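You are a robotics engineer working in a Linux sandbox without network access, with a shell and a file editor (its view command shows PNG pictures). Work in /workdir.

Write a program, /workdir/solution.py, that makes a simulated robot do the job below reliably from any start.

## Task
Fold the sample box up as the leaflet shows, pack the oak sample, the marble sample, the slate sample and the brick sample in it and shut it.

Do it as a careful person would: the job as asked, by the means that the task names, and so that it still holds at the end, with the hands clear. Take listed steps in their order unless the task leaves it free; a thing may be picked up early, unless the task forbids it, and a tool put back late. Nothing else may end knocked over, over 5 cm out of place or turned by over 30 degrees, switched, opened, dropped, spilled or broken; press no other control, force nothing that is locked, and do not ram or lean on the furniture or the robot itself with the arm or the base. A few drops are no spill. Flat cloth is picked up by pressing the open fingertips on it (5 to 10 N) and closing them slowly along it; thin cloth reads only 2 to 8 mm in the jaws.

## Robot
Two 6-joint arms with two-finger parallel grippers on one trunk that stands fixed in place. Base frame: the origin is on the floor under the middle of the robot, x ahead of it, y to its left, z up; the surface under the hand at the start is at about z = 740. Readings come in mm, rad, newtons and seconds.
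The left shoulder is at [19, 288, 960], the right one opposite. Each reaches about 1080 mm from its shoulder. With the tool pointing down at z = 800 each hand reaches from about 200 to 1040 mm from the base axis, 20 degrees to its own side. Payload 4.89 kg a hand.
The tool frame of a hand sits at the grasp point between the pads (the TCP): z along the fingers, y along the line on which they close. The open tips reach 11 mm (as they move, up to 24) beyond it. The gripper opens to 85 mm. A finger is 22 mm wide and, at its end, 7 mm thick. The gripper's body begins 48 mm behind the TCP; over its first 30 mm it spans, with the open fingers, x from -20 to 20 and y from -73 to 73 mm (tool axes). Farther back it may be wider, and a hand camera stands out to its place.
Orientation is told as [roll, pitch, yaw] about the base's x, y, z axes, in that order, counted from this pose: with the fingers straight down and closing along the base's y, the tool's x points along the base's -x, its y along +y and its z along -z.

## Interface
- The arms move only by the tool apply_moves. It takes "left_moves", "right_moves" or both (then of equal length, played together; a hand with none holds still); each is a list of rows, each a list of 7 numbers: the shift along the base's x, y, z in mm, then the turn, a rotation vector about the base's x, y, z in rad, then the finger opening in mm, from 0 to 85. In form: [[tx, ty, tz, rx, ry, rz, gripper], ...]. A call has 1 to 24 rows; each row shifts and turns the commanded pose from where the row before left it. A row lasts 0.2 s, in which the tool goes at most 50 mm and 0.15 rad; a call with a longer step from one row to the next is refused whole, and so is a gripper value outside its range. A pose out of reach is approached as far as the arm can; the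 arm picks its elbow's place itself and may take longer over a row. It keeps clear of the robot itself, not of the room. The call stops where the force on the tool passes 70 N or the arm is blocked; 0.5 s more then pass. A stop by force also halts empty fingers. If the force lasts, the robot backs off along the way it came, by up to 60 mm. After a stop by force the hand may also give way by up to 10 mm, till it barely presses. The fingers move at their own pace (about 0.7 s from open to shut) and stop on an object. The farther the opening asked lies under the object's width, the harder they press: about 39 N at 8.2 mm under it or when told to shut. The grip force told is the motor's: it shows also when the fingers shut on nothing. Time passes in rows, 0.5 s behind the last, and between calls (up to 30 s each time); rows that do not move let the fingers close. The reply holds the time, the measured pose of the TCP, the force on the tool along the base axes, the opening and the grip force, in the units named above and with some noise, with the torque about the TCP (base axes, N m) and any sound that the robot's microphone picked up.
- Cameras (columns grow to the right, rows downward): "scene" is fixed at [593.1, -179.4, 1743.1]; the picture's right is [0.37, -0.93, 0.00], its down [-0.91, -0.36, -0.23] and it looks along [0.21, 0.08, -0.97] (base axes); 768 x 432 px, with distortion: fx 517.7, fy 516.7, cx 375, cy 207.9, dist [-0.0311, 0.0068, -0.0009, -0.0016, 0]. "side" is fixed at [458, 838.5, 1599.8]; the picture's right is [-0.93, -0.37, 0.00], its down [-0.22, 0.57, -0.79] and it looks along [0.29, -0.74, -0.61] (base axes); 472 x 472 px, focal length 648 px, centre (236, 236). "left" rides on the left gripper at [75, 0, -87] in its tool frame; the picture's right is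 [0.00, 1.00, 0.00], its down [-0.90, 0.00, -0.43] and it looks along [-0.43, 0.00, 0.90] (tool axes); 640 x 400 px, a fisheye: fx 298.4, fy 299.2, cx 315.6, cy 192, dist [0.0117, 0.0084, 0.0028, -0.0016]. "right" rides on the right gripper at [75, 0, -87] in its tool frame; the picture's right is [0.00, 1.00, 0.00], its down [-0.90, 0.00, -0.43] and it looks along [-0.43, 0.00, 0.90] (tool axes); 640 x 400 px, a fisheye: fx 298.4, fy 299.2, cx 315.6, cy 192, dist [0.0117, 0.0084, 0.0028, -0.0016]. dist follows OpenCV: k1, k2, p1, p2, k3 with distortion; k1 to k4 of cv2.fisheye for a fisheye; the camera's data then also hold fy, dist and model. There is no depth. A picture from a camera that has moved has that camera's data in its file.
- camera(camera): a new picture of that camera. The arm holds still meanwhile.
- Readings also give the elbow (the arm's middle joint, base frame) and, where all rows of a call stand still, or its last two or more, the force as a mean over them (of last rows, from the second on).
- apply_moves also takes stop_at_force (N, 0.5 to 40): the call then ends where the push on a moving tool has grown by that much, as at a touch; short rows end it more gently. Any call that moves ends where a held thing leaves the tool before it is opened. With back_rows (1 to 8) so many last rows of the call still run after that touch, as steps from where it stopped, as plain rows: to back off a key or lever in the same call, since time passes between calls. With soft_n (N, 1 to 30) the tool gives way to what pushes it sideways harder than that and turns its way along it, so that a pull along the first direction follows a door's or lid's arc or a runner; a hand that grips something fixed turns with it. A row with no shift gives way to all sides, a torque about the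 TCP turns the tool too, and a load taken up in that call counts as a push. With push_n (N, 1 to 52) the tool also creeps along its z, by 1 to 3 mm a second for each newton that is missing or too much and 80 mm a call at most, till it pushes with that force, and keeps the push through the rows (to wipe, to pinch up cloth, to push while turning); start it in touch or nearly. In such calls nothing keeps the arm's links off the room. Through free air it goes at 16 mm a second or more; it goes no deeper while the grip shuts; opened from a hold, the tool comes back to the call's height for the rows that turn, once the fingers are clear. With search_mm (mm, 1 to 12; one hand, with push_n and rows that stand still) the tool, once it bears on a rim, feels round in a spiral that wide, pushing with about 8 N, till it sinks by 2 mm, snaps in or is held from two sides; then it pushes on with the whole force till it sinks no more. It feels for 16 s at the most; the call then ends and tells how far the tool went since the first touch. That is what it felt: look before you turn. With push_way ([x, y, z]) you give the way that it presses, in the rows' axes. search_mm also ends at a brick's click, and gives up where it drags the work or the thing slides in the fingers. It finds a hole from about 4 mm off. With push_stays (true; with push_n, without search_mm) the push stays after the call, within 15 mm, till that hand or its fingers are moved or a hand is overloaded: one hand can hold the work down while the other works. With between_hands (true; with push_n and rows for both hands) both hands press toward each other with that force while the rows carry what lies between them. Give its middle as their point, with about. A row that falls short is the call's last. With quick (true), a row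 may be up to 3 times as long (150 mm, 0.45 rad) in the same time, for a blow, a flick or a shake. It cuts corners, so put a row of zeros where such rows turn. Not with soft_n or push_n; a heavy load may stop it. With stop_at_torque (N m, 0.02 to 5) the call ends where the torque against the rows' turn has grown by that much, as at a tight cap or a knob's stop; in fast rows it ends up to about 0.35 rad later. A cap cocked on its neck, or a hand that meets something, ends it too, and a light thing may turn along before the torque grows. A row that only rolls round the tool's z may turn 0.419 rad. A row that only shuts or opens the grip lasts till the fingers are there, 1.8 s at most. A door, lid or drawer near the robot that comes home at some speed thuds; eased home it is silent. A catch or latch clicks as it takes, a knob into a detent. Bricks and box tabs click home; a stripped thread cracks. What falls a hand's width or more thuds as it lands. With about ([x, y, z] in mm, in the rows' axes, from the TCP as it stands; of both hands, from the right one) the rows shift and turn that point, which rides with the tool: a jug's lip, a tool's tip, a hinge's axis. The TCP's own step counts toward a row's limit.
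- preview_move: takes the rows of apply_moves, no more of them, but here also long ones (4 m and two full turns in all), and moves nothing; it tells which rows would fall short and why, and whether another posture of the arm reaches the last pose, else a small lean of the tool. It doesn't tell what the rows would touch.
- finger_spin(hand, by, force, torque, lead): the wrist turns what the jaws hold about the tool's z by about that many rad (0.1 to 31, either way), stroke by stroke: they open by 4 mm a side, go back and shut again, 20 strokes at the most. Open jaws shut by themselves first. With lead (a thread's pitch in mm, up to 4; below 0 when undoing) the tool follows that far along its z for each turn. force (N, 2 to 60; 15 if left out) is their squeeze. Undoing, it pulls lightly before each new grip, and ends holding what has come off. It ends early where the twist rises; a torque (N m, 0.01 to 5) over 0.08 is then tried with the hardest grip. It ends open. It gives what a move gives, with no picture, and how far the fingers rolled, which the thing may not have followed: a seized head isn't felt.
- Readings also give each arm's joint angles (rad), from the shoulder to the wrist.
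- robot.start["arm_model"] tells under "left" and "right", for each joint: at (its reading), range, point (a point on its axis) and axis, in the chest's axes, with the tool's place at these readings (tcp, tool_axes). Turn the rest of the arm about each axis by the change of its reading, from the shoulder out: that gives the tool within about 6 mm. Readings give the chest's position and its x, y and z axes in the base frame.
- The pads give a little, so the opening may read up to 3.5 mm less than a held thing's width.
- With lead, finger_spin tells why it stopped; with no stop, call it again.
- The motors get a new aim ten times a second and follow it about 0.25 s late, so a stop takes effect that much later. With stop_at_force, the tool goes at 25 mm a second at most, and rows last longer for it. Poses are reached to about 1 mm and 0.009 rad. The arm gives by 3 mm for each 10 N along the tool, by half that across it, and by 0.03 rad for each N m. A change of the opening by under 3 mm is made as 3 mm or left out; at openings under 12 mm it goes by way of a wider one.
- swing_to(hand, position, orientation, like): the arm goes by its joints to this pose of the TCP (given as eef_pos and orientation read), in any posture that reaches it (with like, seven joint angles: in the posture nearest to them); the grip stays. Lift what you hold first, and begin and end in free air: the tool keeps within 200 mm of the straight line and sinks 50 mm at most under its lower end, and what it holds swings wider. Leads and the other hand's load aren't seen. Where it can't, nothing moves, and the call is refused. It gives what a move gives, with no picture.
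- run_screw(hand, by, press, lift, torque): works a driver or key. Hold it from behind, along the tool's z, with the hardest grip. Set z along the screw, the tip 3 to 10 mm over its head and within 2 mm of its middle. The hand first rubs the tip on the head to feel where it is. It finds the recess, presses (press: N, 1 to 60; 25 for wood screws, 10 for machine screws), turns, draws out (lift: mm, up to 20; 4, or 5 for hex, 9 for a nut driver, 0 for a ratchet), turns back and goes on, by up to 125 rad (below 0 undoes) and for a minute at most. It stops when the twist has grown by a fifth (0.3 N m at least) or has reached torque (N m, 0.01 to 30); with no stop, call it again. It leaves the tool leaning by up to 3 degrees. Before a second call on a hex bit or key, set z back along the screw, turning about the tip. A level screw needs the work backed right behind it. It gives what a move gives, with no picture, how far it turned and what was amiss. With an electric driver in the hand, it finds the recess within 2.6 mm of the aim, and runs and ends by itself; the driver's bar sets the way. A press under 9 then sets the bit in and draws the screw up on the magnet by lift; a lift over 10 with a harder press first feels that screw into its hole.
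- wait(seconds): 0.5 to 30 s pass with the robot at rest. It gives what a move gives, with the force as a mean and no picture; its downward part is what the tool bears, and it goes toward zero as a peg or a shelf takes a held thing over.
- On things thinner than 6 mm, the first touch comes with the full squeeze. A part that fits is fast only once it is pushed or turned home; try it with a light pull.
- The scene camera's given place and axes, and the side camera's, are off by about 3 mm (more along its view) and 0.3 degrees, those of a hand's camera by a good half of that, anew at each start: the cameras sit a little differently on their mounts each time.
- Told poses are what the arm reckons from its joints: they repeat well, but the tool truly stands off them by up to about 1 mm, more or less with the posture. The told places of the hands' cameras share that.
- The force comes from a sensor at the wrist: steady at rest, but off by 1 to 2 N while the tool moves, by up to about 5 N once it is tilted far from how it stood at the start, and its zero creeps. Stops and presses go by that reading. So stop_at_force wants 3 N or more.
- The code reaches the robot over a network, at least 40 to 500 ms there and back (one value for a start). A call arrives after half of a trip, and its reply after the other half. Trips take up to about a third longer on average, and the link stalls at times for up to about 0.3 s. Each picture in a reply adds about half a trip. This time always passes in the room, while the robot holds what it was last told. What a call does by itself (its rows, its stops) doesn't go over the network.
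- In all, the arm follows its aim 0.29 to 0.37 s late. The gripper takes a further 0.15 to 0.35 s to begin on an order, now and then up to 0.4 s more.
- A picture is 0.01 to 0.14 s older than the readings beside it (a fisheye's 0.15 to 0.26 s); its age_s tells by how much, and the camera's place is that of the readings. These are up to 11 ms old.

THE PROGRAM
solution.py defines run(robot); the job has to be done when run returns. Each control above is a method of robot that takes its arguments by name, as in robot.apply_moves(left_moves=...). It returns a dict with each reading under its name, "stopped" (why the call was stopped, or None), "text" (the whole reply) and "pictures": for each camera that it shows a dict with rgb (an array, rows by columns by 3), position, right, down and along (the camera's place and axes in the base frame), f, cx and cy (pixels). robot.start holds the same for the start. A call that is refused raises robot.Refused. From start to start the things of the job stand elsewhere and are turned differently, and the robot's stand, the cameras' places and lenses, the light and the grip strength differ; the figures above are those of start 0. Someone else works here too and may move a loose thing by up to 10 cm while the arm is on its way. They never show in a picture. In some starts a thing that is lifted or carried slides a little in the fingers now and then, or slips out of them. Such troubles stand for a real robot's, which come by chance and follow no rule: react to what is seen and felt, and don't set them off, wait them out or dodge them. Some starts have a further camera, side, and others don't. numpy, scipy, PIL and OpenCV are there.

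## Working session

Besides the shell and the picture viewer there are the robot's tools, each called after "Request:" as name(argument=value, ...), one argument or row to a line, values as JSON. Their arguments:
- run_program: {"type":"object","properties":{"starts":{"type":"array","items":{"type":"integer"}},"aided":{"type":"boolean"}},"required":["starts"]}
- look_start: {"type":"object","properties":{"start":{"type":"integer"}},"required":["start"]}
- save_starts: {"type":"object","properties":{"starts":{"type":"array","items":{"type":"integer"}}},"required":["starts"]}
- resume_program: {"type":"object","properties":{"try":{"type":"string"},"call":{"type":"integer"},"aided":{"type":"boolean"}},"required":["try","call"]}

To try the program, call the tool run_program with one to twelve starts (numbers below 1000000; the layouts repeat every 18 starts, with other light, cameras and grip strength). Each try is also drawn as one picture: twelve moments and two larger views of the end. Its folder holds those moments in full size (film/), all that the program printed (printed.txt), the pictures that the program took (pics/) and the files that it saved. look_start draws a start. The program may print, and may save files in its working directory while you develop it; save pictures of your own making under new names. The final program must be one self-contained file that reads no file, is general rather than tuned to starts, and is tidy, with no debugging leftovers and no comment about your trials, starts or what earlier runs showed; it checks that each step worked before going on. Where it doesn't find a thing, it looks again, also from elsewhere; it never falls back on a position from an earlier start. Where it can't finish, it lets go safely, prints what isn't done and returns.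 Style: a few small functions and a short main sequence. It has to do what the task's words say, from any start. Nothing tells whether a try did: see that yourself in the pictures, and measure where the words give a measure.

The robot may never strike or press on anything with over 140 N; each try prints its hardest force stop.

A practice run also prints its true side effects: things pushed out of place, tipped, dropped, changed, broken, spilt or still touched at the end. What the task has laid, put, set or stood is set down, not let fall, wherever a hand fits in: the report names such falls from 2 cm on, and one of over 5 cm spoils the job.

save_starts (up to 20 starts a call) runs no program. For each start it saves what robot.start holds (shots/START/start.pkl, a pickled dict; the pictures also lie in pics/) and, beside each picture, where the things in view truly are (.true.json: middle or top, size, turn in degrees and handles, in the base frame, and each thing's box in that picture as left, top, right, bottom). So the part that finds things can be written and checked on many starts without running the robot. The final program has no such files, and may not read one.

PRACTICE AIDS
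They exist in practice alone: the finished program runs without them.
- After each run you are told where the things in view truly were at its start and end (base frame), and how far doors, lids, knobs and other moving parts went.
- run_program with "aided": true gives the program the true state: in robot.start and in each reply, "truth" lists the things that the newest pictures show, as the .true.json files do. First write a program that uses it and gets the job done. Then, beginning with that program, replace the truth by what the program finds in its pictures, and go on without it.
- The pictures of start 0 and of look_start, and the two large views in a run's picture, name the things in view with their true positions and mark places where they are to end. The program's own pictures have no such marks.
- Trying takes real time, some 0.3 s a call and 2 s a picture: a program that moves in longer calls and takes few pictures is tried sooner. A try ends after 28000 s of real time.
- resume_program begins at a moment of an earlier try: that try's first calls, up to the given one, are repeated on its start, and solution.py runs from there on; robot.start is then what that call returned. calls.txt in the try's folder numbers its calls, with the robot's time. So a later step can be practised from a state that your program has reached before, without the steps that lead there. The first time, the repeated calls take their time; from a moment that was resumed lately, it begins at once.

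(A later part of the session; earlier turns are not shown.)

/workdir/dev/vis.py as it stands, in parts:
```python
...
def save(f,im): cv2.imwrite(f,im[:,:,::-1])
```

Request:
run_program(
  starts=[70002,70021,70040,70059,70078,70097,70116,70135,70154,70173,70192,70211],
)

```text
start 70002: the program ran to its end; ended at 755 s after 326 calls; force stops 0; side effects: none; picture: runs/060_start70002/film.png
truly, at the start (base frame, mm): sample box middle [753.0, -121.0, 741.0], turned -12.0 degrees; oak sample middle [950.0, -18.0, 753.0], turned -87.0 degrees; sample box inside top [753.0, -119.0, 743.0], turned -12.0 degrees; marble sample middle [950.0, -97.0, 753.0], turned -94.0 degrees; slate sample middle [949.0, -176.0, 753.0], turned -92.0 degrees; brick sample middle [948.0, -255.0, 753.0], turned -85.0 degrees; sample box inner wall middle [720.0, -274.0, 741.0], turned to 0.0 degrees (shut 90.0, open 0.0); sample box wall top middle [725.0, -252.0, 741.0], turned to 0.0 degrees (shut 90.0, open 0.0); sample box left front ear middle [626.0, -208.0, 741.0], turned to 0.0 degrees (shut 90.0, open 0.0); sample box front wall middle [730.0, -230.0, 741.0], turned to -0.0 degrees (shut 90.0, open 0.0); sample box left lid wing middle [705.0, 115.0, 741.0], turned to 0.0 degrees (shut 90.0, open 0.0); sample box right front ear middle [833.0, -253.0, 741.0], turned to 0.0 degrees (shut 90.0, open 0.0); sample box left back ear middle [673.0, 9.0, 741.0], turned to 0.0 degrees (shut 90.0, open 0.0); sample box left side middle [649.0, -99.0, 741.0], turned to 0.0 degrees (shut 90.0, open 0.0); sample box lid middle [799.0, 92.0, 741.0], turned to 0.0 degrees (shut 90.0, open 0.0); sample box back wall middle [776.0, -12.0, 741.0], turned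 to -0.0 degrees (shut 90.0, open 0.0)
truly, at the end (base frame, mm): sample box middle [726.0, -80.0, 741.0], turned 1.0 degrees; oak sample middle [760.0, -112.0, 751.0], turned -89.0 degrees; sample box inside top [726.0, -79.0, 743.0], turned 1.0 degrees; marble sample middle [758.0, -46.0, 751.0], turned -91.0 degrees; slate sample middle [697.0, -112.0, 751.0], turned -90.0 degrees; brick sample middle [696.0, -46.0, 751.0], turned -89.0 degrees; sample box left front ear middle [666.0, -170.0, 761.0], turned to 89.5 degrees (shut 90.0, open 0.0)
truly, parts that move: sample box inner wall turns from 90 (shut) to 0 (open) degrees: 0 at the start, 0 to 116.6 on the way, 89.8 at the end; sample box wall top turns from 90 (shut) to 0 (open) degrees: 0 at the start, 0 to 98 on the way, 89.2 at the end; sample box left front ear turns from 90 (shut) to 0 (open) degrees: 0 at the start, -53.1 to 152.4 on the way, 89.5 at the end; sample box front wall turns from 90 (shut) to 0 (open) degrees: -0 at the start, -0 to 91.7 on the way, 89.2 at the end; sample box left lid wing turns from 90 (shut) to 0 (open) degrees: 0 at the start, -0.1 to 114.4 on the way, 87.1 at the end; sample box right front ear turns from 90 (shut) to 0 (open) degrees: 0 at the start, -27.5 to 150.5 on the way, 89.5 at the end; sample box left back ear turns from 90 (shut) to 0 (open) degrees: 0 at the start, -53 to 156.6 on the way, 89.6 at the end; sample box left side turns from 90 (shut) to 0 (open) degrees: 0 at the start, 0 to 152.6 on the way, 89.9 at the end
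The box is folded, packed and shut.

start 70021: the program ran to its end; ended at 887 s after 349 calls; force stops 0; side effects: none; picture: runs/060_start70021/film.png
truly, at the start (base frame, mm): sample box middle [745.0, 73.0, 741.0], turned 24.0 degrees; oak sample middle [954.0, 191.0, 753.0], turned -87.0 degrees; sample box inside top [744.0, 74.0, 743.0], turned 24.0 degrees; marble sample middle [954.0, 112.0, 753.0], turned -94.0 degrees; slate sample middle [955.0, 33.0, 753.0], turned -92.0 degrees; brick sample middle [955.0, -46.0, 753.0], turned -85.0 degrees; sample box lid flap middle [616.0, 364.0, 741.0], turned to 0.0 degrees (shut 90.0, open 0.0); sample box lid middle [657.0, 271.0, 741.0], turned to -0.0 degrees (shut 90.0, open 0.0); sample box left lid wing middle [568.0, 235.0, 741.0], turned to 0.0 degrees (shut 90.0, open 0.0); sample box right lid wing middle [745.0, 313.0, 741.0], turned to 0.0 degrees (shut 90.0, open 0.0); sample box left front ear middle [694.0, -73.0, 741.0], turned to 0.0 degrees (shut 90.0, open 0.0); sample box back wall middle [700.0, 174.0, 741.0], turned to -0.0 degrees (shut 90.0, open 0.0); sample box left back ear middle [604.0, 131.0, 741.0], turned to 0.0 degrees (shut 90.0, open 0.0); sample box right back ear middle [797.0, 216.0, 741.0], turned to 0.0 degrees (shut 90.0, open 0.0); sample box left side middle [648.0, 30.0, 741.0], turned to 0.0 degrees (shut 90.0, open 0.0); sample box inner wall middle [808.0, -71.0, 741.0], turned to 0.0 degrees (shut 90.0, open 0.0)
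truly, at the end (base frame, mm): sample box middle [728.0, -75.0, 741.0], turned 1.0 degrees; oak sample middle [758.0, -105.0, 751.0], turned -89.0 degrees; sample box inside top [728.0, -73.0, 743.0], turned 1.0 degrees; marble sample middle [757.0, -39.0, 751.0], turned -89.0 degrees; slate sample middle [696.0, -106.0, 751.0], turned -89.0 degrees; brick sample middle [696.0, -40.0, 751.0], turned -88.0 degrees; sample box left front ear middle [667.0, -165.0, 761.0], turned to 89.5 degrees (shut 90.0, open 0.0)
truly, parts that move: sample box lid flap turns from 90 (shut) to 0 (open) degrees: 0 at the start, 0 to 111.4 on the way, 89.9 at the end; sample box lid turns from 90 (shut) to 0 (open) degrees: -0 at the start, -2.4 to 90.1 on the way, 90.1 at the end; sample box left lid wing turns from 90 (shut) to 0 (open) degrees: 0 at the start, -0.5 to 114.1 on the way, 87 at the end; sample box right lid wing turns from 90 (shut) to 0 (open) degrees: 0 at the start, 0 to 114.6 on the way, 87 at the end; sample box left front ear turns from 90 (shut) to 0 (open) degrees: 0 at the start, -49 to 150.7 on the way, 89.5 at the end; sample box back wall turns from 90 (shut) to 0 (open) degrees: -0 at the start, -0 to 90.6 on the way, 90 at the end; sample box left back ear turns from 90 (shut) to 0 (open) degrees: 0 at the start, -49 to 156.2 on the way, 89.9 at the end; sample box right back ear turns from 90 (shut) to 0 (open) degrees: 0 at the start, -27.9 to 149.7 on the way, 89.5 at the end
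Packing the slate sample: stopped in row 4 (left hand): the held thing left the tool; the commanded pose is now the measured one
The box is folded, packed and shut.

start 70040: the program ran to its end; ended at 728 s after 326 calls; force stops 0; side effects: none; picture: runs/060_start70040/film.png
truly, at the start (base frame, mm): sample box middle [731.0, -86.0, 741.0], turned 1.0 degrees; oak sample middle [958.0, 83.0, 753.0], turned -87.0 degrees; sample box inside top [731.0, -84.0, 743.0], turned 1.0 degrees; marble sample middle [958.0, 4.0, 753.0], turned -94.0 degrees; slate sample middle [958.0, -75.0, 753.0], turned -92.0 degrees; brick sample middle [958.0, -154.0, 753.0], turned -85.0 degrees; sample box inner wall middle [735.0, -243.0, 741.0], turned to 0.0 degrees (shut 90.0, open 0.0); sample box left front ear middle [628.0, -201.0, 741.0], turned to 0.0 degrees (shut 90.0, open 0.0); sample box wall top middle [735.0, -220.0, 741.0], turned to 0.0 degrees (shut 90.0, open 0.0); sample box front wall middle [734.0, -197.0, 741.0], turned to -0.0 degrees (shut 90.0, open 0.0); sample box right front ear middle [840.0, -196.0, 741.0], turned to 0.0 degrees (shut 90.0, open 0.0); sample box left side middle [625.0, -89.0, 741.0], turned to 0.0 degrees (shut 90.0, open 0.0); sample box left lid wing middle [629.0, 131.0, 741.0], turned to 0.0 degrees (shut 90.0, open 0.0); sample box lid flap middle [723.0, 233.0, 741.0], turned to 0.0 degrees (shut 90.0, open 0.0); sample box right side middle [837.0, -83.0, 741.0], turned to 0.0 degrees (shut 90.0, open 0.0); sample box left back ear middle [622.0, 22.0, 741.0], turned to 0.0 degrees (shut 90.0, open 0.0)
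truly, at the end (base frame, mm): sample box middle [726.0, -76.0, 741.0], turned 2.0 degrees; oak sample middle [760.0, -107.0, 751.0], turned -87.0 degrees; sample box inside top [726.0, -75.0, 743.0], turned 2.0 degrees; marble sample middle [756.0, -40.0, 751.0], turned -89.0 degrees; slate sample middle [698.0, -108.0, 751.0], turned -88.0 degrees; brick sample middle [694.0, -43.0, 751.0], turned -88.0 degrees; sample box left front ear middle [667.0, -167.0, 761.0], turned to 89.5 degrees (shut 90.0, open 0.0)
truly, parts that move: sample box inner wall turns from 90 (shut) to 0 (open) degrees: 0 at the start, 0 to 110.2 on the way, 85.3 at the end; sample box left front ear turns from 90 (shut) to 0 (open) degrees: 0 at the start, -46.5 to 151.5 on the way, 89.5 at the end; sample box wall top turns from 90 (shut) to 0 (open) degrees: 0 at the start, 0 to 98 on the way, 93.7 at the end; sample box front wall turns from 90 (shut) to 0 (open) degrees: -0 at the start, -0 to 91.5 on the way, 89.2 at the end; sample box right front ear turns from 90 (shut) to 0 (open) degrees: 0 at the start, -33.5 to 151.1 on the way, 89.5 at the end; sample box left side turns from 90 (shut) to 0 (open) degrees: 0 at the start, 0 to 150.8 on the way, 89.7 at the end; sample box left lid wing turns from 90 (shut) to 0 (open) degrees: 0 at the start, -0.2 to 113.4 on the way, 87.1 at the end; sample box lid flap turns from 90 (shut) to 0 (open) degrees: 0 at the start, 0 to 111.8 on the way, 89.5 at the end
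The box is folded, packed and shut.

start 70059: the program ran to its end; ended at 824 s after 351 calls; force stops 0; side effects: none; picture: runs/060_start70059/film.png
truly, at the start (base frame, mm): sample box middle [732.0, 85.0, 741.0], turned 16.0 degrees; oak sample middle [954.0, 172.0, 753.0], turned -88.0 degrees; sample box inside top [731.0, 87.0, 743.0], turned 16.0 degrees; marble sample middle [953.0, 93.0, 753.0], turned -95.0 degrees; slate sample middle [951.0, 14.0, 753.0], turned -93.0 degrees; brick sample middle [949.0, -65.0, 753.0], turned -86.0 degrees; sample box left lid wing middle [578.0, 270.0, 741.0], turned to 0.0 degrees (shut 90.0, open 0.0); sample box lid middle [672.0, 294.0, 741.0], turned to -0.0 degrees (shut 90.0, open 0.0); sample box lid flap middle [644.0, 392.0, 741.0], turned to 0.0 degrees (shut 90.0, open 0.0); sample box left back ear middle [600.0, 163.0, 741.0], turned to 0.0 degrees (shut 90.0, open 0.0); sample box back wall middle [701.0, 192.0, 741.0], turned to -0.0 degrees (shut 90.0, open 0.0); sample box right lid wing middle [765.0, 323.0, 741.0], turned to 0.0 degrees (shut 90.0, open 0.0); sample box right back ear middle [803.0, 220.0, 741.0], turned to 0.0 degrees (shut 90.0, open 0.0); sample box left front ear middle [661.0, -52.0, 741.0], turned to 0.0 degrees (shut 90.0, open 0.0); sample box left side middle [630.0, 56.0, 741.0], turned to 0.0 degrees (shut 90.0, open 0.0); sample box inner wall middle [774.0, -66.0, 741.0], turned to 0.0 degrees (shut 90.0, open 0.0)
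truly, at the end (base frame, mm): sample box middle [727.0, -78.0, 741.0], turned 2.0 degrees; oak sample middle [758.0, -110.0, 751.0], turned -89.0 degrees; sample box inside top [727.0, -76.0, 743.0], turned 2.0 degrees; marble sample middle [758.0, -43.0, 751.0], turned -89.0 degrees; slate sample middle [697.0, -111.0, 751.0], turned -89.0 degrees; brick sample middle [691.0, -45.0, 751.0], turned -89.0 degrees; sample box left front ear middle [667.0, -169.0, 761.0], turned to 89.5 degrees (shut 90.0, open 0.0)
truly, parts that move: sample box left lid wing turns from 90 (shut) to 0 (open) degrees: 0 at the start, -0.3 to 113.9 on the way, 87.1 at the end; sample box lid turns from 90 (shut) to 0 (open) degrees: -0 at the start, -2.6 to 91 on the way, 91 at the end; sample box lid flap turns from 90 (shut) to 0 (open) degrees: 0 at the start, 0 to 111.8 on the way, 88.7 at the end; sample box left back ear turns from 90 (shut) to 0 (open) degrees: 0 at the start, -56.9 to 155.7 on the way, 89.4 at the end; sample box back wall turns from 90 (shut) to 0 (open) degrees: -0 at the start, -0 to 90.7 on the way, 88.8 at the end; sample box right lid wing turns from 90 (shut) to 0 (open) degrees: 0 at the start, 0 to 114.7 on the way, 87 at the end; sample box right back ear turns from 90 (shut) to 0 (open) degrees: 0 at the start, -36.8 to 150.7 on the way, 89.4 at the end; sample box left front ear turns from 90 (shut) to 0 (open) degrees: 0 at the start, -56.9 to 149.9 on the way, 89.5 at the end
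Packing the brick sample: stopped in row 6 (right hand): the held thing left the tool; the commanded pose is now the measured one
Packing the brick sample: the brick sample is not where it was
The box is folded, packed and shut.

start 70078: the program ran to its end; ended at 766 s after 326 calls; force stops 0; side effects: none; picture: runs/060_start70078/film.png
truly, at the start (base frame, mm): sample box middle [767.0, -77.0, 741.0], turned 6.0 degrees; oak sample middle [958.0, 83.0, 753.0], turned -87.0 degrees; sample box inside top [767.0, -76.0, 743.0], turned 6.0 degrees; marble sample middle [958.0, 4.0, 753.0], turned -94.0 degrees; slate sample middle [958.0, -75.0, 753.0], turned -92.0 degrees; brick sample middle [958.0, -154.0, 753.0], turned -85.0 degrees; sample box left front ear middle [673.0, -200.0, 741.0], turned to 0.0 degrees (shut 90.0, open 0.0); sample box left lid wing middle [648.0, 131.0, 741.0], turned to 0.0 degrees (shut 90.0, open 0.0); sample box lid flap middle [734.0, 240.0, 741.0], turned to 0.0 degrees (shut 90.0, open 0.0); sample box lid middle [745.0, 139.0, 741.0], turned to 0.0 degrees (shut 90.0, open 0.0); sample box left side middle [661.0, -88.0, 741.0], turned to 0.0 degrees (shut 90.0, open 0.0); sample box left back ear middle [650.0, 22.0, 741.0], turned to 0.0 degrees (shut 90.0, open 0.0); sample box inner wall middle [783.0, -233.0, 741.0], turned to 0.0 degrees (shut 90.0, open 0.0); sample box wall top middle [781.0, -211.0, 741.0], turned to 0.0 degrees (shut 90.0, open 0.0); sample box front wall middle [778.0, -188.0, 741.0], turned to -0.0 degrees (shut 90.0, open 0.0); sample box back wall middle [756.0, 33.0, 741.0], turned to -0.0 degrees (shut 90.0, open 0.0)
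truly, at the end (base frame, mm): sample box middle [725.0, -80.0, 741.0], turned 2.0 degrees; oak sample middle [758.0, -111.0, 751.0], turned -88.0 degrees; sample box inside top [725.0, -79.0, 743.0], turned 2.0 degrees; marble sample middle [693.0, -47.0, 751.0], turned -88.0 degrees; slate sample middle [755.0, -44.0, 751.0], turned -88.0 degrees; brick sample middle [695.0, -113.0, 751.0], turned -90.0 degrees; sample box left front ear middle [665.0, -171.0, 761.0], turned to 89.5 degrees (shut 90.0, open 0.0)
truly, parts that move: sample box left front ear turns from 90 (shut) to 0 (open) degrees: 0 at the start, -46.8 to 152.1 on the way, 89.5 at the end; sample box left lid wing turns from 90 (shut) to 0 (open) degrees: 0 at the start, -0.3 to 114.1 on the way, 87.1 at the end; sample box lid flap turns from 90 (shut) to 0 (open) degrees: 0 at the start, 0 to 111.4 on the way, 88.9 at the end; sample box lid turns from 90 (shut) to 0 (open) degrees: 0 at the start, -2.7 to 90.8 on the way, 90.8 at the end; sample box left side turns from 90 (shut) to 0 (open) degrees: 0 at the start, 0 to 150.9 on the way, 89.7 at the end; sample box left back ear turns from 90 (shut) to 0 (open) degrees: 0 at the start, -46.8 to 155.9 on the way, 89.4 at the end; sample box inner wall turns from 90 (shut) to 0 (open) degrees: 0 at the start, 0 to 111.2 on the way, 86.8 at the end; sample box wall top turns from 90 (shut) to 0 (open) degrees: 0 at the start, 0 to 97.9 on the way, 92.2 at the end
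The box is folded, packed and shut.

start 70097: the program ran to its end; ended at 754 s after 332 calls; force stops 0; side effects: none; picture: runs/060_start70097/film.png
truly, at the start (base frame, mm): sample box middle [747.0, 24.0, 741.0], turned 18.0 degrees; oak sample middle [949.0, 164.0, 753.0], turned -87.0 degrees; sample box inside top [747.0, 25.0, 743.0], turned 18.0 degrees; marble sample middle [949.0, 85.0, 753.0], turned -94.0 degrees; slate sample middle [949.0, 6.0, 753.0], turned -92.0 degrees; brick sample middle [949.0, -73.0, 753.0], turned -85.0 degrees; sample box left lid wing middle [588.0, 204.0, 741.0], turned to 0.0 degrees (shut 90.0, open 0.0); sample box lid middle [682.0, 231.0, 741.0], turned to -0.0 degrees (shut 90.0, open 0.0); sample box lid flap middle [651.0, 328.0, 741.0], turned to 0.0 degrees (shut 90.0, open 0.0); sample box left front ear middle [680.0, -116.0, 741.0], turned to 0.0 degrees (shut 90.0, open 0.0); sample box left back ear middle [613.0, 97.0, 741.0], turned to 0.0 degrees (shut 90.0, open 0.0); sample box back wall middle [714.0, 130.0, 741.0], turned to -0.0 degrees (shut 90.0, open 0.0); sample box right lid wing middle [773.0, 263.0, 741.0], turned to 0.0 degrees (shut 90.0, open 0.0); sample box inner wall middle [795.0, -126.0, 741.0], turned to 0.0 degrees (shut 90.0, open 0.0); sample box wall top middle [788.0, -104.0, 741.0], turned to 0.0 degrees (shut 90.0, open 0.0); sample box front wall middle [781.0, -82.0, 741.0], turned to -0.0 degrees (shut 90.0, open 0.0)
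truly, at the end (base frame, mm): sample box middle [729.0, -76.0, 741.0], turned 1.0 degrees; oak sample middle [761.0, -107.0, 751.0], turned -89.0 degrees; sample box inside top [729.0, -75.0, 743.0], turned 1.0 degrees; marble sample middle [759.0, -40.0, 751.0], turned -90.0 degrees; slate sample middle [700.0, -108.0, 751.0], turned -89.0 degrees; brick sample middle [698.0, -42.0, 751.0], turned -89.0 degrees; sample box left front ear middle [668.0, -166.0, 761.0], turned to 89.5 degrees (shut 90.0, open 0.0)
truly, parts that move: sample box left lid wing turns from 90 (shut) to 0 (open) degrees: 0 at the start, -0.4 to 114.2 on the way, 87 at the end; sample box lid turns from 90 (shut) to 0 (open) degrees: -0 at the start, -2.5 to 91 on the way, 91 at the end; sample box lid flap turns from 90 (shut) to 0 (open) degrees: 0 at the start, 0 to 111.7 on the way, 89 at the end; sample box left front ear turns from 90 (shut) to 0 (open) degrees: 0 at the start, -44.8 to 149.9 on the way, 89.5 at the end; sample box left back ear turns from 90 (shut) to 0 (open) degrees: 0 at the start, -44.7 to 153.8 on the way, 89.4 at the end; sample box back wall turns from 90 (shut) to 0 (open) degrees: -0 at the start, -0 to 90.7 on the way, 89.3 at the end; sample box right lid wing turns from 90 (shut) to 0 (open) degrees: 0 at the start, 0 to 115.2 on the way, 87 at the end; sample box inner wall turns from 90 (shut) to 0 (open) degrees: 0 at the start, 0 to 118 on the way, 88.6 at the end
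The box is folded, packed and shut.

start 70116: the program ran to its end; ended at 839 s after 325 calls; force stops 0; side effects: none; picture: runs/060_start70116/film.png
truly, at the start (base frame, mm): sample box middle [766.0, -4.0, 741.0], turned 6.0 degrees; oak sample middle [1008.0, 133.0, 753.0], turned -87.0 degrees; sample box inside top [765.0, -3.0, 743.0], turned 6.0 degrees; marble sample middle [1008.0, 54.0, 753.0], turned -94.0 degrees; slate sample middle [1008.0, -25.0, 753.0], turned -92.0 degrees; brick sample middle [1008.0, -104.0, 753.0], turned -85.0 degrees; sample box lid flap middle [732.0, 313.0, 741.0], turned to 0.0 degrees (shut 90.0, open 0.0); sample box left front ear middle [672.0, -127.0, 741.0], turned to 0.0 degrees (shut 90.0, open 0.0); sample box lid middle [743.0, 212.0, 741.0], turned to 0.0 degrees (shut 90.0, open 0.0); sample box left lid wing middle [646.0, 204.0, 741.0], turned to 0.0 degrees (shut 90.0, open 0.0); sample box right lid wing middle [839.0, 225.0, 741.0], turned to 0.0 degrees (shut 90.0, open 0.0); sample box inner wall middle [782.0, -160.0, 741.0], turned to 0.0 degrees (shut 90.0, open 0.0); sample box wall top middle [780.0, -138.0, 741.0], turned to 0.0 degrees (shut 90.0, open 0.0); sample box front wall middle [777.0, -115.0, 741.0], turned to -0.0 degrees (shut 90.0, open 0.0); sample box left side middle [660.0, -15.0, 741.0], turned to 0.0 degrees (shut 90.0, open 0.0); sample box back wall middle [754.0, 106.0, 741.0], turned to -0.0 degrees (shut 90.0, open 0.0)
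truly, at the end (base frame, mm): sample box middle [777.0, -73.0, 741.0], turned 1.0 degrees; oak sample middle [809.0, -102.0, 751.0], turned -89.0 degrees; sample box inside top [777.0, -71.0, 743.0], turned 1.0 degrees; marble sample middle [743.0, -36.0, 751.0], turned -89.0 degrees; slate sample middle [745.0, -103.0, 751.0], turned -89.0 degrees; brick sample middle [806.0, -36.0, 751.0], turned -89.0 degrees
truly, parts that move: sample box lid flap turns from 90 (shut) to 0 (open) degrees: 0 at the start, 0 to 111.5 on the way, 89.5 at the end; sample box left front ear turns from 90 (shut) to 0 (open) degrees: 0 at the start, -47.1 to 153 on the way, 89.5 at the end; sample box lid turns from 90 (shut) to 0 (open) degrees: 0 at the start, -2.7 to 90.5 on the way, 90.5 at the end; sample box left lid wing turns from 90 (shut) to 0 (open) degrees: 0 at the start, -0.8 to 114.2 on the way, 87.1 at the end; sample box right lid wing turns from 90 (shut) to 0 (open) degrees: 0 at the start, 0 to 114.4 on the way, 87.1 at the end; sample box inner wall turns from 90 (shut) to 0 (open) degrees: 0 at the start, 0 to 110.2 on the way, 85.3 at the end; sample box wall top turns from 90 (shut) to 0 (open) degrees: 0 at the start, 0 to 97.6 on the way, 93.7 at the end; sample box front wall turns from 90 (shut) to 0 (open) degrees: -0 at the start, -0 to 92.6 on the way, 89.2 at the end
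The box is folded, packed and shut.

start 70135: the program ran to its end; ended at 875 s after 324 calls; force stops 0; side effects: none; picture: runs/060_start70135/film.png
truly, at the start (base frame, mm): sample box middle [755.0, -22.0, 741.0], turned 15.0 degrees; oak sample middle [958.0, 84.0, 753.0], turned -87.0 degrees; sample box inside top [754.0, -20.0, 743.0], turned 15.0 degrees; marble sample middle [958.0, 5.0, 753.0], turned -94.0 degrees; slate sample middle [958.0, -74.0, 753.0], turned -92.0 degrees; brick sample middle [958.0, -153.0, 753.0], turned -85.0 degrees; sample box left lid wing middle [605.0, 166.0, 741.0], turned to 0.0 degrees (shut 90.0, open 0.0); sample box left back ear middle [624.0, 58.0, 741.0], turned to 0.0 degrees (shut 90.0, open 0.0); sample box lid middle [700.0, 188.0, 741.0], turned to 0.0 degrees (shut 90.0, open 0.0); sample box lid flap middle [674.0, 286.0, 741.0], turned to 0.0 degrees (shut 90.0, open 0.0); sample box back wall middle [726.0, 86.0, 741.0], turned to -0.0 degrees (shut 90.0, open 0.0); sample box left front ear middle [681.0, -158.0, 741.0], turned to 0.0 degrees (shut 90.0, open 0.0); sample box left side middle [652.0, -49.0, 741.0], turned to 0.0 degrees (shut 90.0, open 0.0); sample box right lid wing middle [793.0, 215.0, 741.0], turned to 0.0 degrees (shut 90.0, open 0.0); sample box inner wall middle [794.0, -174.0, 741.0], turned to 0.0 degrees (shut 90.0, open 0.0); sample box wall top middle [789.0, -152.0, 741.0], turned to 0.0 degrees (shut 90.0, open 0.0)
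truly, at the end (base frame, mm): sample box middle [727.0, -75.0, 741.0], turned 2.0 degrees; oak sample middle [759.0, -106.0, 751.0], turned -89.0 degrees; sample box inside top [727.0, -73.0, 743.0], turned 2.0 degrees; marble sample middle [696.0, -41.0, 751.0], turned -89.0 degrees; slate sample middle [758.0, -39.0, 751.0], turned -88.0 degrees; brick sample middle [699.0, -107.0, 751.0], turned -88.0 degrees; sample box left front ear middle [668.0, -166.0, 761.0], turned to 89.5 degrees (shut 90.0, open 0.0)
truly, parts that move: sample box left lid wing turns from 90 (shut) to 0 (open) degrees: 0 at the start, -0.4 to 114.1 on the way, 87 at the end; sample box left back ear turns from 90 (shut) to 0 (open) degrees: 0 at the start, -48.1 to 156.7 on the way, 90.1 at the end; sample box lid turns from 90 (shut) to 0 (open) degrees: 0 at the start, -2.6 to 90.2 on the way, 90.2 at the end; sample box lid flap turns from 90 (shut) to 0 (open) degrees: 0 at the start, 0 to 111.7 on the way, 89.9 at the end; sample box back wall turns from 90 (shut) to 0 (open) degrees: -0 at the start, -0 to 90.6 on the way, 90 at the end; sample box left front ear turns from 90 (shut) to 0 (open) degrees: 0 at the start, -48.2 to 153.3 on the way, 89.5 at the end; sample box left side turns from 90 (shut) to 0 (open) degrees: 0 at the start, 0 to 151.3 on the way, 89.3 at the end; sample box right lid wing turns from 90 (shut) to 0 (open) degrees: 0 at the start, 0 to 114.7 on the way, 87 at the end
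The box is folded, packed and shut.

start 70154: the program ran to its end; ended at 897 s after 333 calls; force stops 0; side effects: none; picture: runs/060_start70154/film.png
truly, at the start (base frame, mm): sample box middle [757.0, -14.0, 741.0], turned 20.0 degrees; oak sample middle [948.0, 86.0, 753.0], turned -85.0 degrees; sample box inside top [757.0, -12.0, 743.0], turned 20.0 degrees; marble sample middle [950.0, 7.0, 753.0], turned -92.0 degrees; slate sample middle [953.0, -72.0, 753.0], turned -90.0 degrees; brick sample middle [955.0, -151.0, 753.0], turned -83.0 degrees; sample box left front ear middle [696.0, -156.0, 741.0], turned to 0.0 degrees (shut 90.0, open 0.0); sample box left lid wing middle [591.0, 159.0, 741.0], turned to 0.0 degrees (shut 90.0, open 0.0); sample box lid flap middle [648.0, 285.0, 741.0], turned to 0.0 degrees (shut 90.0, open 0.0); sample box lid middle [683.0, 190.0, 741.0], turned to -0.0 degrees (shut 90.0, open 0.0); sample box inner wall middle [811.0, -161.0, 741.0], turned to 0.0 degrees (shut 90.0, open 0.0); sample box left back ear middle [620.0, 53.0, 741.0], turned to 0.0 degrees (shut 90.0, open 0.0); sample box wall top middle [803.0, -140.0, 741.0], turned to 0.0 degrees (shut 90.0, open 0.0); sample box front wall middle [795.0, -119.0, 741.0], turned to -0.0 degrees (shut 90.0, open 0.0); sample box left side middle [657.0, -50.0, 741.0], turned to 0.0 degrees (shut 90.0, open 0.0); sample box back wall middle [719.0, 90.0, 741.0], turned to -0.0 degrees (shut 90.0, open 0.0)
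truly, at the end (base frame, mm): sample box middle [727.0, -77.0, 741.0], turned 0.0 degrees; oak sample middle [757.0, -106.0, 751.0], turned -90.0 degrees; sample box inside top [727.0, -75.0, 743.0], turned 0.0 degrees; marble sample middle [754.0, -40.0, 751.0], turned -90.0 degrees; slate sample middle [694.0, -106.0, 751.0], turned -90.0 degrees; brick sample middle [696.0, -40.0, 751.0], turned -90.0 degrees; sample box left front ear middle [664.0, -165.0, 761.0], turned to 89.5 degrees (shut 90.0, open 0.0)
truly, parts that move: sample box left front ear turns from 90 (shut) to 0 (open) degrees: 0 at the start, -47.5 to 155.2 on the way, 89.5 at the end; sample box left lid wing turns from 90 (shut) to 0 (open) degrees: 0 at the start, -0.6 to 114.1 on the way, 87.1 at the end; sample box lid flap turns from 90 (shut) to 0 (open) degrees: 0 at the start, 0 to 110.6 on the way, 88.6 at the end; sample box lid turns from 90 (shut) to 0 (open) degrees: -0 at the start, -2.5 to 91.1 on the way, 91.1 at the end; sample box inner wall turns from 90 (shut) to 0 (open) degrees: 0 at the start, 0 to 111.2 on the way, 86 at the end; sample box left back ear turns from 90 (shut) to 0 (open) degrees: 0 at the start, -47.4 to 155.5 on the way, 89.8 at the end; sample box wall top turns from 90 (shut) to 0 (open) degrees: 0 at the start, 0 to 97.7 on the way, 92.9 at the end; sample box front wall turns from 90 (shut) to 0 (open) degrees: -0 at the start, -0 to 92 on the way, 89.2 at the end
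The box is folded, packed and shut.

start 70173: the program ran to its end; ended at 726 s after 324 calls; force stops 0; side effects: none; picture: runs/060_start70173/film.png
truly, at the start (base frame, mm): sample box middle [784.0, -67.0, 741.0], turned 24.0 degrees; oak sample middle [1008.0, 133.0, 753.0], turned -87.0 degrees; sample box inside top [783.0, -65.0, 743.0], turned 24.0 degrees; marble sample middle [1008.0, 54.0, 753.0], turned -94.0 degrees; slate sample middle [1008.0, -25.0, 753.0], turned -92.0 degrees; brick sample middle [1008.0, -104.0, 753.0], turned -85.0 degrees; sample box lid flap middle [655.0, 224.0, 741.0], turned to 0.0 degrees (shut 90.0, open 0.0); sample box right lid wing middle [783.0, 173.0, 741.0], turned to 0.0 degrees (shut 90.0, open 0.0); sample box lid middle [696.0, 132.0, 741.0], turned to -0.0 degrees (shut 90.0, open 0.0); sample box left lid wing middle [606.0, 95.0, 741.0], turned to 0.0 degrees (shut 90.0, open 0.0); sample box left front ear middle [733.0, -213.0, 741.0], turned to 0.0 degrees (shut 90.0, open 0.0); sample box right back ear middle [836.0, 77.0, 741.0], turned to 0.0 degrees (shut 90.0, open 0.0); sample box back wall middle [739.0, 35.0, 741.0], turned to -0.0 degrees (shut 90.0, open 0.0); sample box left side middle [687.0, -110.0, 741.0], turned to 0.0 degrees (shut 90.0, open 0.0); sample box front wall middle [829.0, -169.0, 741.0], turned to -0.0 degrees (shut 90.0, open 0.0); sample box wall top middle [839.0, -190.0, 741.0], turned to -0.0 degrees (shut 90.0, open 0.0)
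truly, at the end (base frame, mm): sample box middle [776.0, -76.0, 741.0], turned 0.0 degrees; oak sample middle [806.0, -106.0, 751.0], turned -90.0 degrees; sample box inside top [776.0, -74.0, 743.0], turned 0.0 degrees; marble sample middle [743.0, -39.0, 751.0], turned -91.0 degrees; slate sample middle [745.0, -105.0, 751.0], turned -92.0 degrees; brick sample middle [809.0, -40.0, 751.0], turned -90.0 degrees
truly, parts that move: sample box lid flap turns from 90 (shut) to 0 (open) degrees: 0 at the start, 0 to 111.5 on the way, 88.7 at the end; sample box right lid wing turns from 90 (shut) to 0 (open) degrees: 0 at the start, 0 to 115.3 on the way, 87.1 at the end; sample box lid turns from 90 (shut) to 0 (open) degrees: -0 at the start, -2.7 to 91.1 on the way, 91.1 at the end; sample box left lid wing turns from 90 (shut) to 0 (open) degrees: 0 at the start, -0.4 to 114.7 on the way, 87 at the end; sample box left front ear turns from 90 (shut) to 0 (open) degrees: 0 at the start, -43.3 to 153 on the way, 89.5 at the end; sample box right back ear turns from 90 (shut) to 0 (open) degrees: 0 at the start, -27.9 to 152.4 on the way, 89.4 at the end; sample box back wall turns from 90 (shut) to 0 (open) degrees: -0 at the start, -0 to 90.6 on the way, 89 at the end; sample box left side turns from 90 (shut) to 0 (open) degrees: 0 at the start, 0 to 150 on the way, 89.2 at the end
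The box is folded, packed and shut.

start 70192: the program ran to its end; ended at 762 s after 324 calls; force stops 0; side effects: none; picture: runs/060_start70192/film.png
truly, at the start (base frame, mm): sample box middle [779.0, -64.0, 741.0], turned -1.0 degrees; oak sample middle [958.0, 133.0, 753.0], turned -87.0 degrees; sample box inside top [779.0, -62.0, 743.0], turned -1.0 degrees; marble sample middle [958.0, 54.0, 753.0], turned -94.0 degrees; slate sample middle [958.0, -25.0, 753.0], turned -92.0 degrees; brick sample middle [958.0, -104.0, 753.0], turned -85.0 degrees; sample box left front ear middle [672.0, -175.0, 741.0], turned to 0.0 degrees (shut 90.0, open 0.0); sample box inner wall middle [777.0, -220.0, 741.0], turned to 0.0 degrees (shut 90.0, open 0.0); sample box wall top middle [777.0, -198.0, 741.0], turned to 0.0 degrees (shut 90.0, open 0.0); sample box front wall middle [778.0, -175.0, 741.0], turned to -0.0 degrees (shut 90.0, open 0.0); sample box left lid wing middle [685.0, 157.0, 741.0], turned to 0.0 degrees (shut 90.0, open 0.0); sample box lid flap middle [782.0, 255.0, 741.0], turned to 0.0 degrees (shut 90.0, open 0.0); sample box left side middle [673.0, -63.0, 741.0], turned to 0.0 degrees (shut 90.0, open 0.0); sample box lid middle [781.0, 153.0, 741.0], turned to 0.0 degrees (shut 90.0, open 0.0); sample box right front ear middle [884.0, -177.0, 741.0], turned to 0.0 degrees (shut 90.0, open 0.0); sample box left back ear middle [674.0, 48.0, 741.0], turned to 0.0 degrees (shut 90.0, open 0.0)
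truly, at the end (base frame, mm): sample box middle [727.0, -75.0, 741.0], turned 1.0 degrees; oak sample middle [759.0, -105.0, 751.0], turned -89.0 degrees; sample box inside top [727.0, -74.0, 743.0], turned 1.0 degrees; marble sample middle [757.0, -40.0, 751.0], turned -89.0 degrees; slate sample middle [696.0, -107.0, 751.0], turned -90.0 degrees; brick sample middle [695.0, -40.0, 751.0], turned -89.0 degrees; sample box left front ear middle [666.0, -165.0, 761.0], turned to 89.5 degrees (shut 90.0, open 0.0)
truly, parts that move: sample box left front ear turns from 90 (shut) to 0 (open) degrees: 0 at the start, -51.8 to 154 on the way, 89.5 at the end; sample box inner wall turns from 90 (shut) to 0 (open) degrees: 0 at the start, 0 to 119.2 on the way, 86 at the end; sample box wall top turns from 90 (shut) to 0 (open) degrees: 0 at the start, 0 to 97.6 on the way, 92.9 at the end; sample box front wall turns from 90 (shut) to 0 (open) degrees: -0 at the start, -0 to 91.7 on the way, 89.2 at the end; sample box left lid wing turns from 90 (shut) to 0 (open) degrees: 0 at the start, -0.5 to 114.2 on the way, 87.1 at the end; sample box lid flap turns from 90 (shut) to 0 (open) degrees: 0 at the start, 0 to 111.6 on the way, 89 at the end; sample box left side turns from 90 (shut) to 0 (open) degrees: 0 at the start, 0 to 152.2 on the way, 89.6 at the end; sample box lid turns from 90 (shut) to 0 (open) degrees: 0 at the start, -2.5 to 90.8 on the way, 90.8 at the end
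The box is folded, packed and shut.

start 70211: the program ran to its end; ended at 765 s after 333 calls; force stops 0; side effects: none; picture: runs/060_start70211/film.png
truly, at the start (base frame, mm): sample box middle [795.0, -59.0, 741.0], turned 19.0 degrees; oak sample middle [989.0, -159.0, 753.0], turned 92.0 degrees; sample box inside top [794.0, -58.0, 743.0], turned 19.0 degrees; marble sample middle [990.0, -80.0, 753.0], turned 85.0 degrees; slate sample middle [990.0, -2.0, 753.0], turned 87.0 degrees; brick sample middle [991.0, 77.0, 753.0], turned 94.0 degrees; sample box left lid wing middle [631.0, 116.0, 741.0], turned to 0.0 degrees (shut 90.0, open 0.0); sample box lid flap middle [689.0, 242.0, 741.0], turned to 0.0 degrees (shut 90.0, open 0.0); sample box lid middle [723.0, 146.0, 741.0], turned to -0.0 degrees (shut 90.0, open 0.0); sample box left back ear middle [658.0, 10.0, 741.0], turned to 0.0 degrees (shut 90.0, open 0.0); sample box back wall middle [758.0, 46.0, 741.0], turned to -0.0 degrees (shut 90.0, open 0.0); sample box right lid wing middle [813.0, 180.0, 741.0], turned to 0.0 degrees (shut 90.0, open 0.0); sample box right back ear middle [858.0, 80.0, 741.0], turned to 0.0 degrees (shut 90.0, open 0.0); sample box left front ear middle [732.0, -200.0, 741.0], turned to 0.0 degrees (shut 90.0, open 0.0); sample box left side middle [694.0, -94.0, 741.0], turned to 0.0 degrees (shut 90.0, open 0.0); sample box right side middle [895.0, -24.0, 741.0], turned to 0.0 degrees (shut 90.0, open 0.0)
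truly, at the end (base frame, mm): sample box middle [774.0, -75.0, 741.0], turned 2.0 degrees; oak sample middle [800.0, -104.0, 751.0], turned 91.0 degrees; sample box inside top [774.0, -73.0, 743.0], turned 2.0 degrees; marble sample middle [801.0, -39.0, 751.0], turned 91.0 degrees; slate sample middle [735.0, -41.0, 751.0], turned 92.0 degrees; brick sample middle [739.0, -105.0, 751.0], turned 92.0 degrees
truly, parts that move: sample box left lid wing turns from 90 (shut) to 0 (open) degrees: 0 at the start, -0.4 to 114.4 on the way, 87 at the end; sample box lid flap turns from 90 (shut) to 0 (open) degrees: 0 at the start, 0 to 111.4 on the way, 89.5 at the end; sample box lid turns from 90 (shut) to 0 (open) degrees: -0 at the start, -2.5 to 90.4 on the way, 90.4 at the end; sample box left back ear turns from 90 (shut) to 0 (open) degrees: 0 at the start, -44.1 to 154.4 on the way, 89.5 at the end; sample box back wall turns from 90 (shut) to 0 (open) degrees: -0 at the start, -0 to 90.6 on the way, 89.5 at the end; sample box right lid wing turns from 90 (shut) to 0 (open) degrees: 0 at the start, 0 to 114.6 on the way, 87.1 at the end; sample box right back ear turns from 90 (shut) to 0 (open) degrees: 0 at the start, -27.9 to 150.7 on the way, 89.5 at the end; sample box left front ear turns from 90 (shut) to 0 (open) degrees: 0 at the start, -44.2 to 151.6 on the way, 89.5 at the end
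The box is folded, packed and shut.
```

View /workdir/runs/060_start70059/film.png

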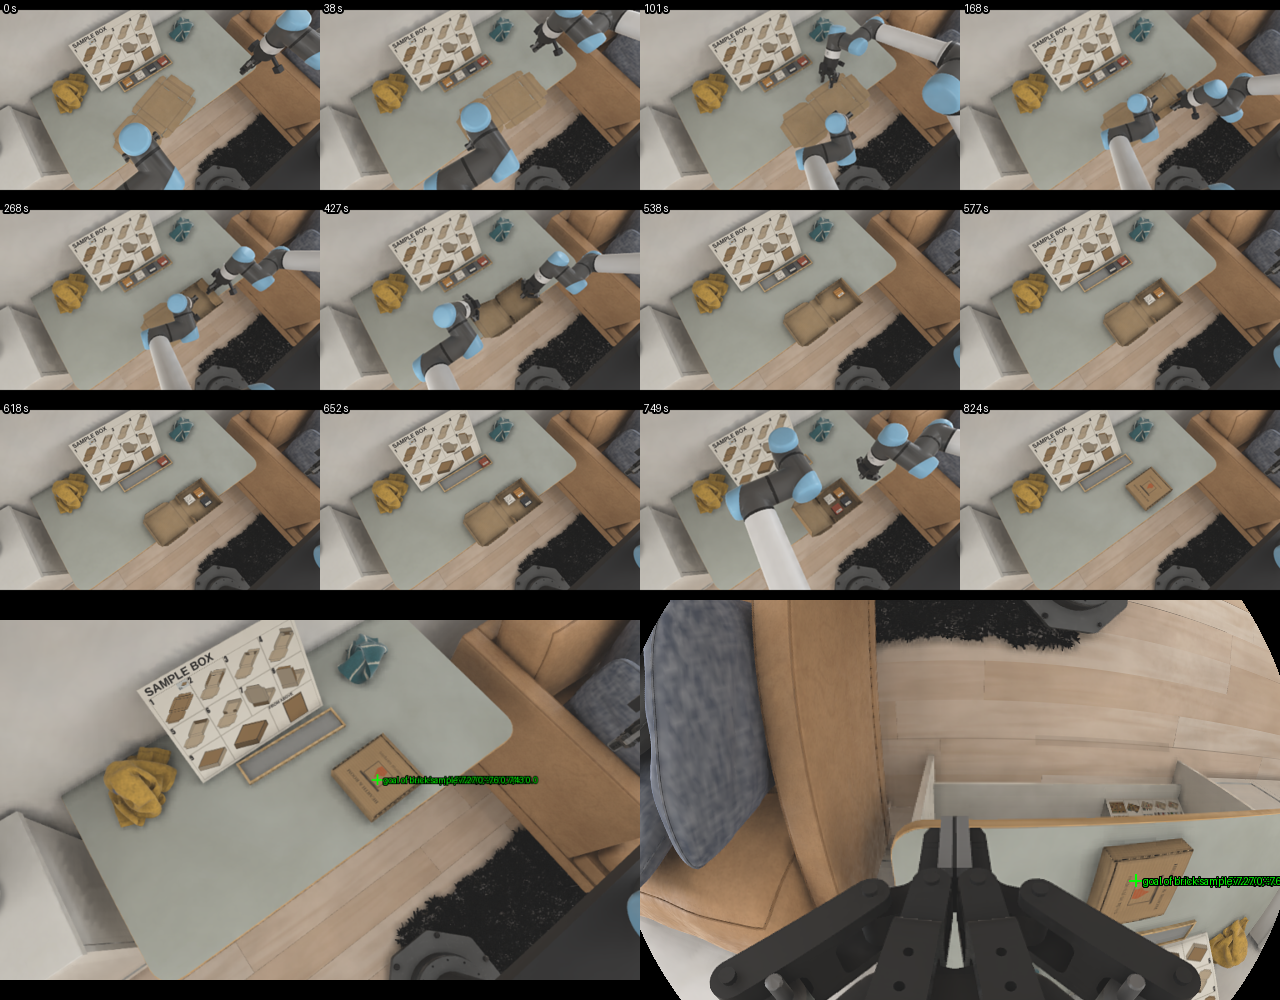

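```bash
cd /workdir; ls runs/060_start70059 runs/060_start70059/pics | head -120; grep -n "" runs/060_start70059/calls.txt | sed -n '255,320p' | cut -c1-220
```

```text
runs/060_start70059:
calls.txt
film
film.png
pics
printed.txt
solution.py

runs/060_start70059/pics:
000_left.json
000_left.png
000_right.json
000_right.png
000_scene.json
000_scene.png
000_side.json
000_side.png
002_scene.json
002_scene.png
004_scene.json
004_scene.png
012_scene.json
012_scene.png
024_scene.json
024_scene.png
025_scene.json
025_scene.png
027_left.json
027_left.png
033_right.json
033_right.png
041_right.json
041_right.png
045_scene.json
045_scene.png
055_scene.json
055_scene.png
057_right.json
057_right.png
076_right.json
076_right.png
087_right.json
087_right.png
097_right.json
097_right.png
153_right.json
153_right.png
160_right.json
160_right.png
192_left.json
192_left.png
203_left.json
203_left.png
214_left.json
214_left.png
225_left.json
225_left.png
234_left.json
234_left.png
237_scene.json
237_scene.png
239_scene.json
239_scene.png
241_left.json
241_left.png
243_left.json
243_left.png
255_scene.json
255_scene.png
257_scene.json
257_scene.png
259_scene.json
259_scene.png
261_scene.json
261_scene.png
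263_left.json
263_left.png
265_left.json
265_left.png
277_scene.json
277_scene.png
279_scene.json
279_scene.png
281_scene.json
281_scene.png
283_scene.json
283_scene.png
285_left.json
285_left.png
287_left.json
287_left.png
299_scene.json
299_scene.png
301_scene.json
301_scene.png
303_scene.json
303_scene.png
305_scene.json
305_scene.png
307_right.json
307_right.png
309_right.json
309_right.png
318_scene.json
318_scene.png
320_scene.json
320_scene.png
322_right.json
322_right.png
324_right.json
324_right.png
328_scene.json
328_scene.png
330_scene.json
330_scene.png
332_right.json
332_right.png
334_right.json
334_right.png
345_scene.json
255:255 614.0 s apply_moves
256:256 617.8 s apply_moves
257:257 618.0 s camera
258:258 619.7 s apply_moves
259:259 619.8 s camera
260:260 623.1 s apply_moves
261:261 623.2 s camera
262:262 624.9 s apply_moves
263:263 625.0 s camera
264:264 631.7 s apply_moves
265:265 631.9 s camera
266:266 634.6 s apply_moves
267:267 634.7 s camera
268:268 637.1 s apply_moves
269:269 639.8 s apply_moves
270:270 640.8 s apply_moves
271:271 642.9 s apply_moves
272:272 644.8 s apply_moves
273:273 646.2 s apply_moves
274:274 647.7 s apply_moves
275:275 651.6 s apply_moves
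276:276 651.8 s camera
277:277 653.4 s apply_moves
278:278 653.6 s camera
279:279 660.5 s apply_moves
280:280 660.6 s camera
281:281 663.4 s apply_moves
282:282 663.5 s camera
283:283 666.1 s apply_moves
284:284 667.3 s apply_moves
285:285 671.3 s apply_moves
286:286 671.4 s camera
287:287 673.1 s apply_moves
288:288 673.2 s camera
289:289 680.0 s apply_moves
290:290 680.2 s camera
291:291 682.9 s apply_moves
292:292 683.1 s camera
293:293 685.5 s apply_moves
294:294 687.8 s apply_moves
295:295 688.8 s apply_moves
296:296 691.1 s apply_moves
297:297 695.5 s apply_moves
298:298 699.6 s apply_moves
299:299 701.6 s apply_moves
300:300 703.0 s apply_moves
301:301 704.4 s apply_moves
302:302 707.6 s apply_moves
303:303 707.8 s camera
304:304 709.4 s apply_moves
305:305 709.6 s camera
306:306 715.4 s apply_moves
307:307 717.5 s apply_moves
308:308 719.4 s apply_moves
309:309 724.1 s apply_moves
310:310 727.2 s apply_moves
311:311 735.8 s wait
312:312 738.3 s apply_moves
313:313 739.9 s wait
314:314 743.3 s apply_moves
315:315 746.5 s apply_moves
316:316 746.7 s camera
317:317 748.8 s apply_moves
318:318 753.2 s apply_moves
319:319 757.0 s apply_moves
320:320 758.4 s apply_moves
```

```bash
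cd /workdir && ls runs/060_start70059/pics/*.png | tail -32 | xargs -n1 basename | tr '\n' ' '; python3 - <<'E'
from PIL import Image
d='runs/060_start70059/pics/'
names=['305_scene','307_right','309_right','318_scene','322_right','324_right','330_scene','332_right','334_right']
W=Image.new('RGB',(1920,1200))
for i,n in enumerate(names):
    im=Image.open(d+n+'.png').convert('RGB')
    if 'scene' in n: im=im.crop((224,40,544,240))
    W.paste(im.resize((640,400)),((i%3)*640,(i//3)*400))
W.resize((1600,1000)).save('v/slip70059.png')
E
```

```text
257_scene.png 259_scene.png 261_scene.png 263_left.png 265_left.png 277_scene.png 279_scene.png 281_scene.png 283_scene.png 285_left.png 287_left.png 299_scene.png 301_scene.png 303_scene.png 305_scene.png 307_right.png 309_right.png 318_scene.png 320_scene.png 322_right.png 324_right.png 328_scene.png 330_scene.png 332_right.png 334_right.png 345_scene.png 347_scene.png 358_left.png 374_right.png 387_right.png 389_right.png 395_scene.png 
```

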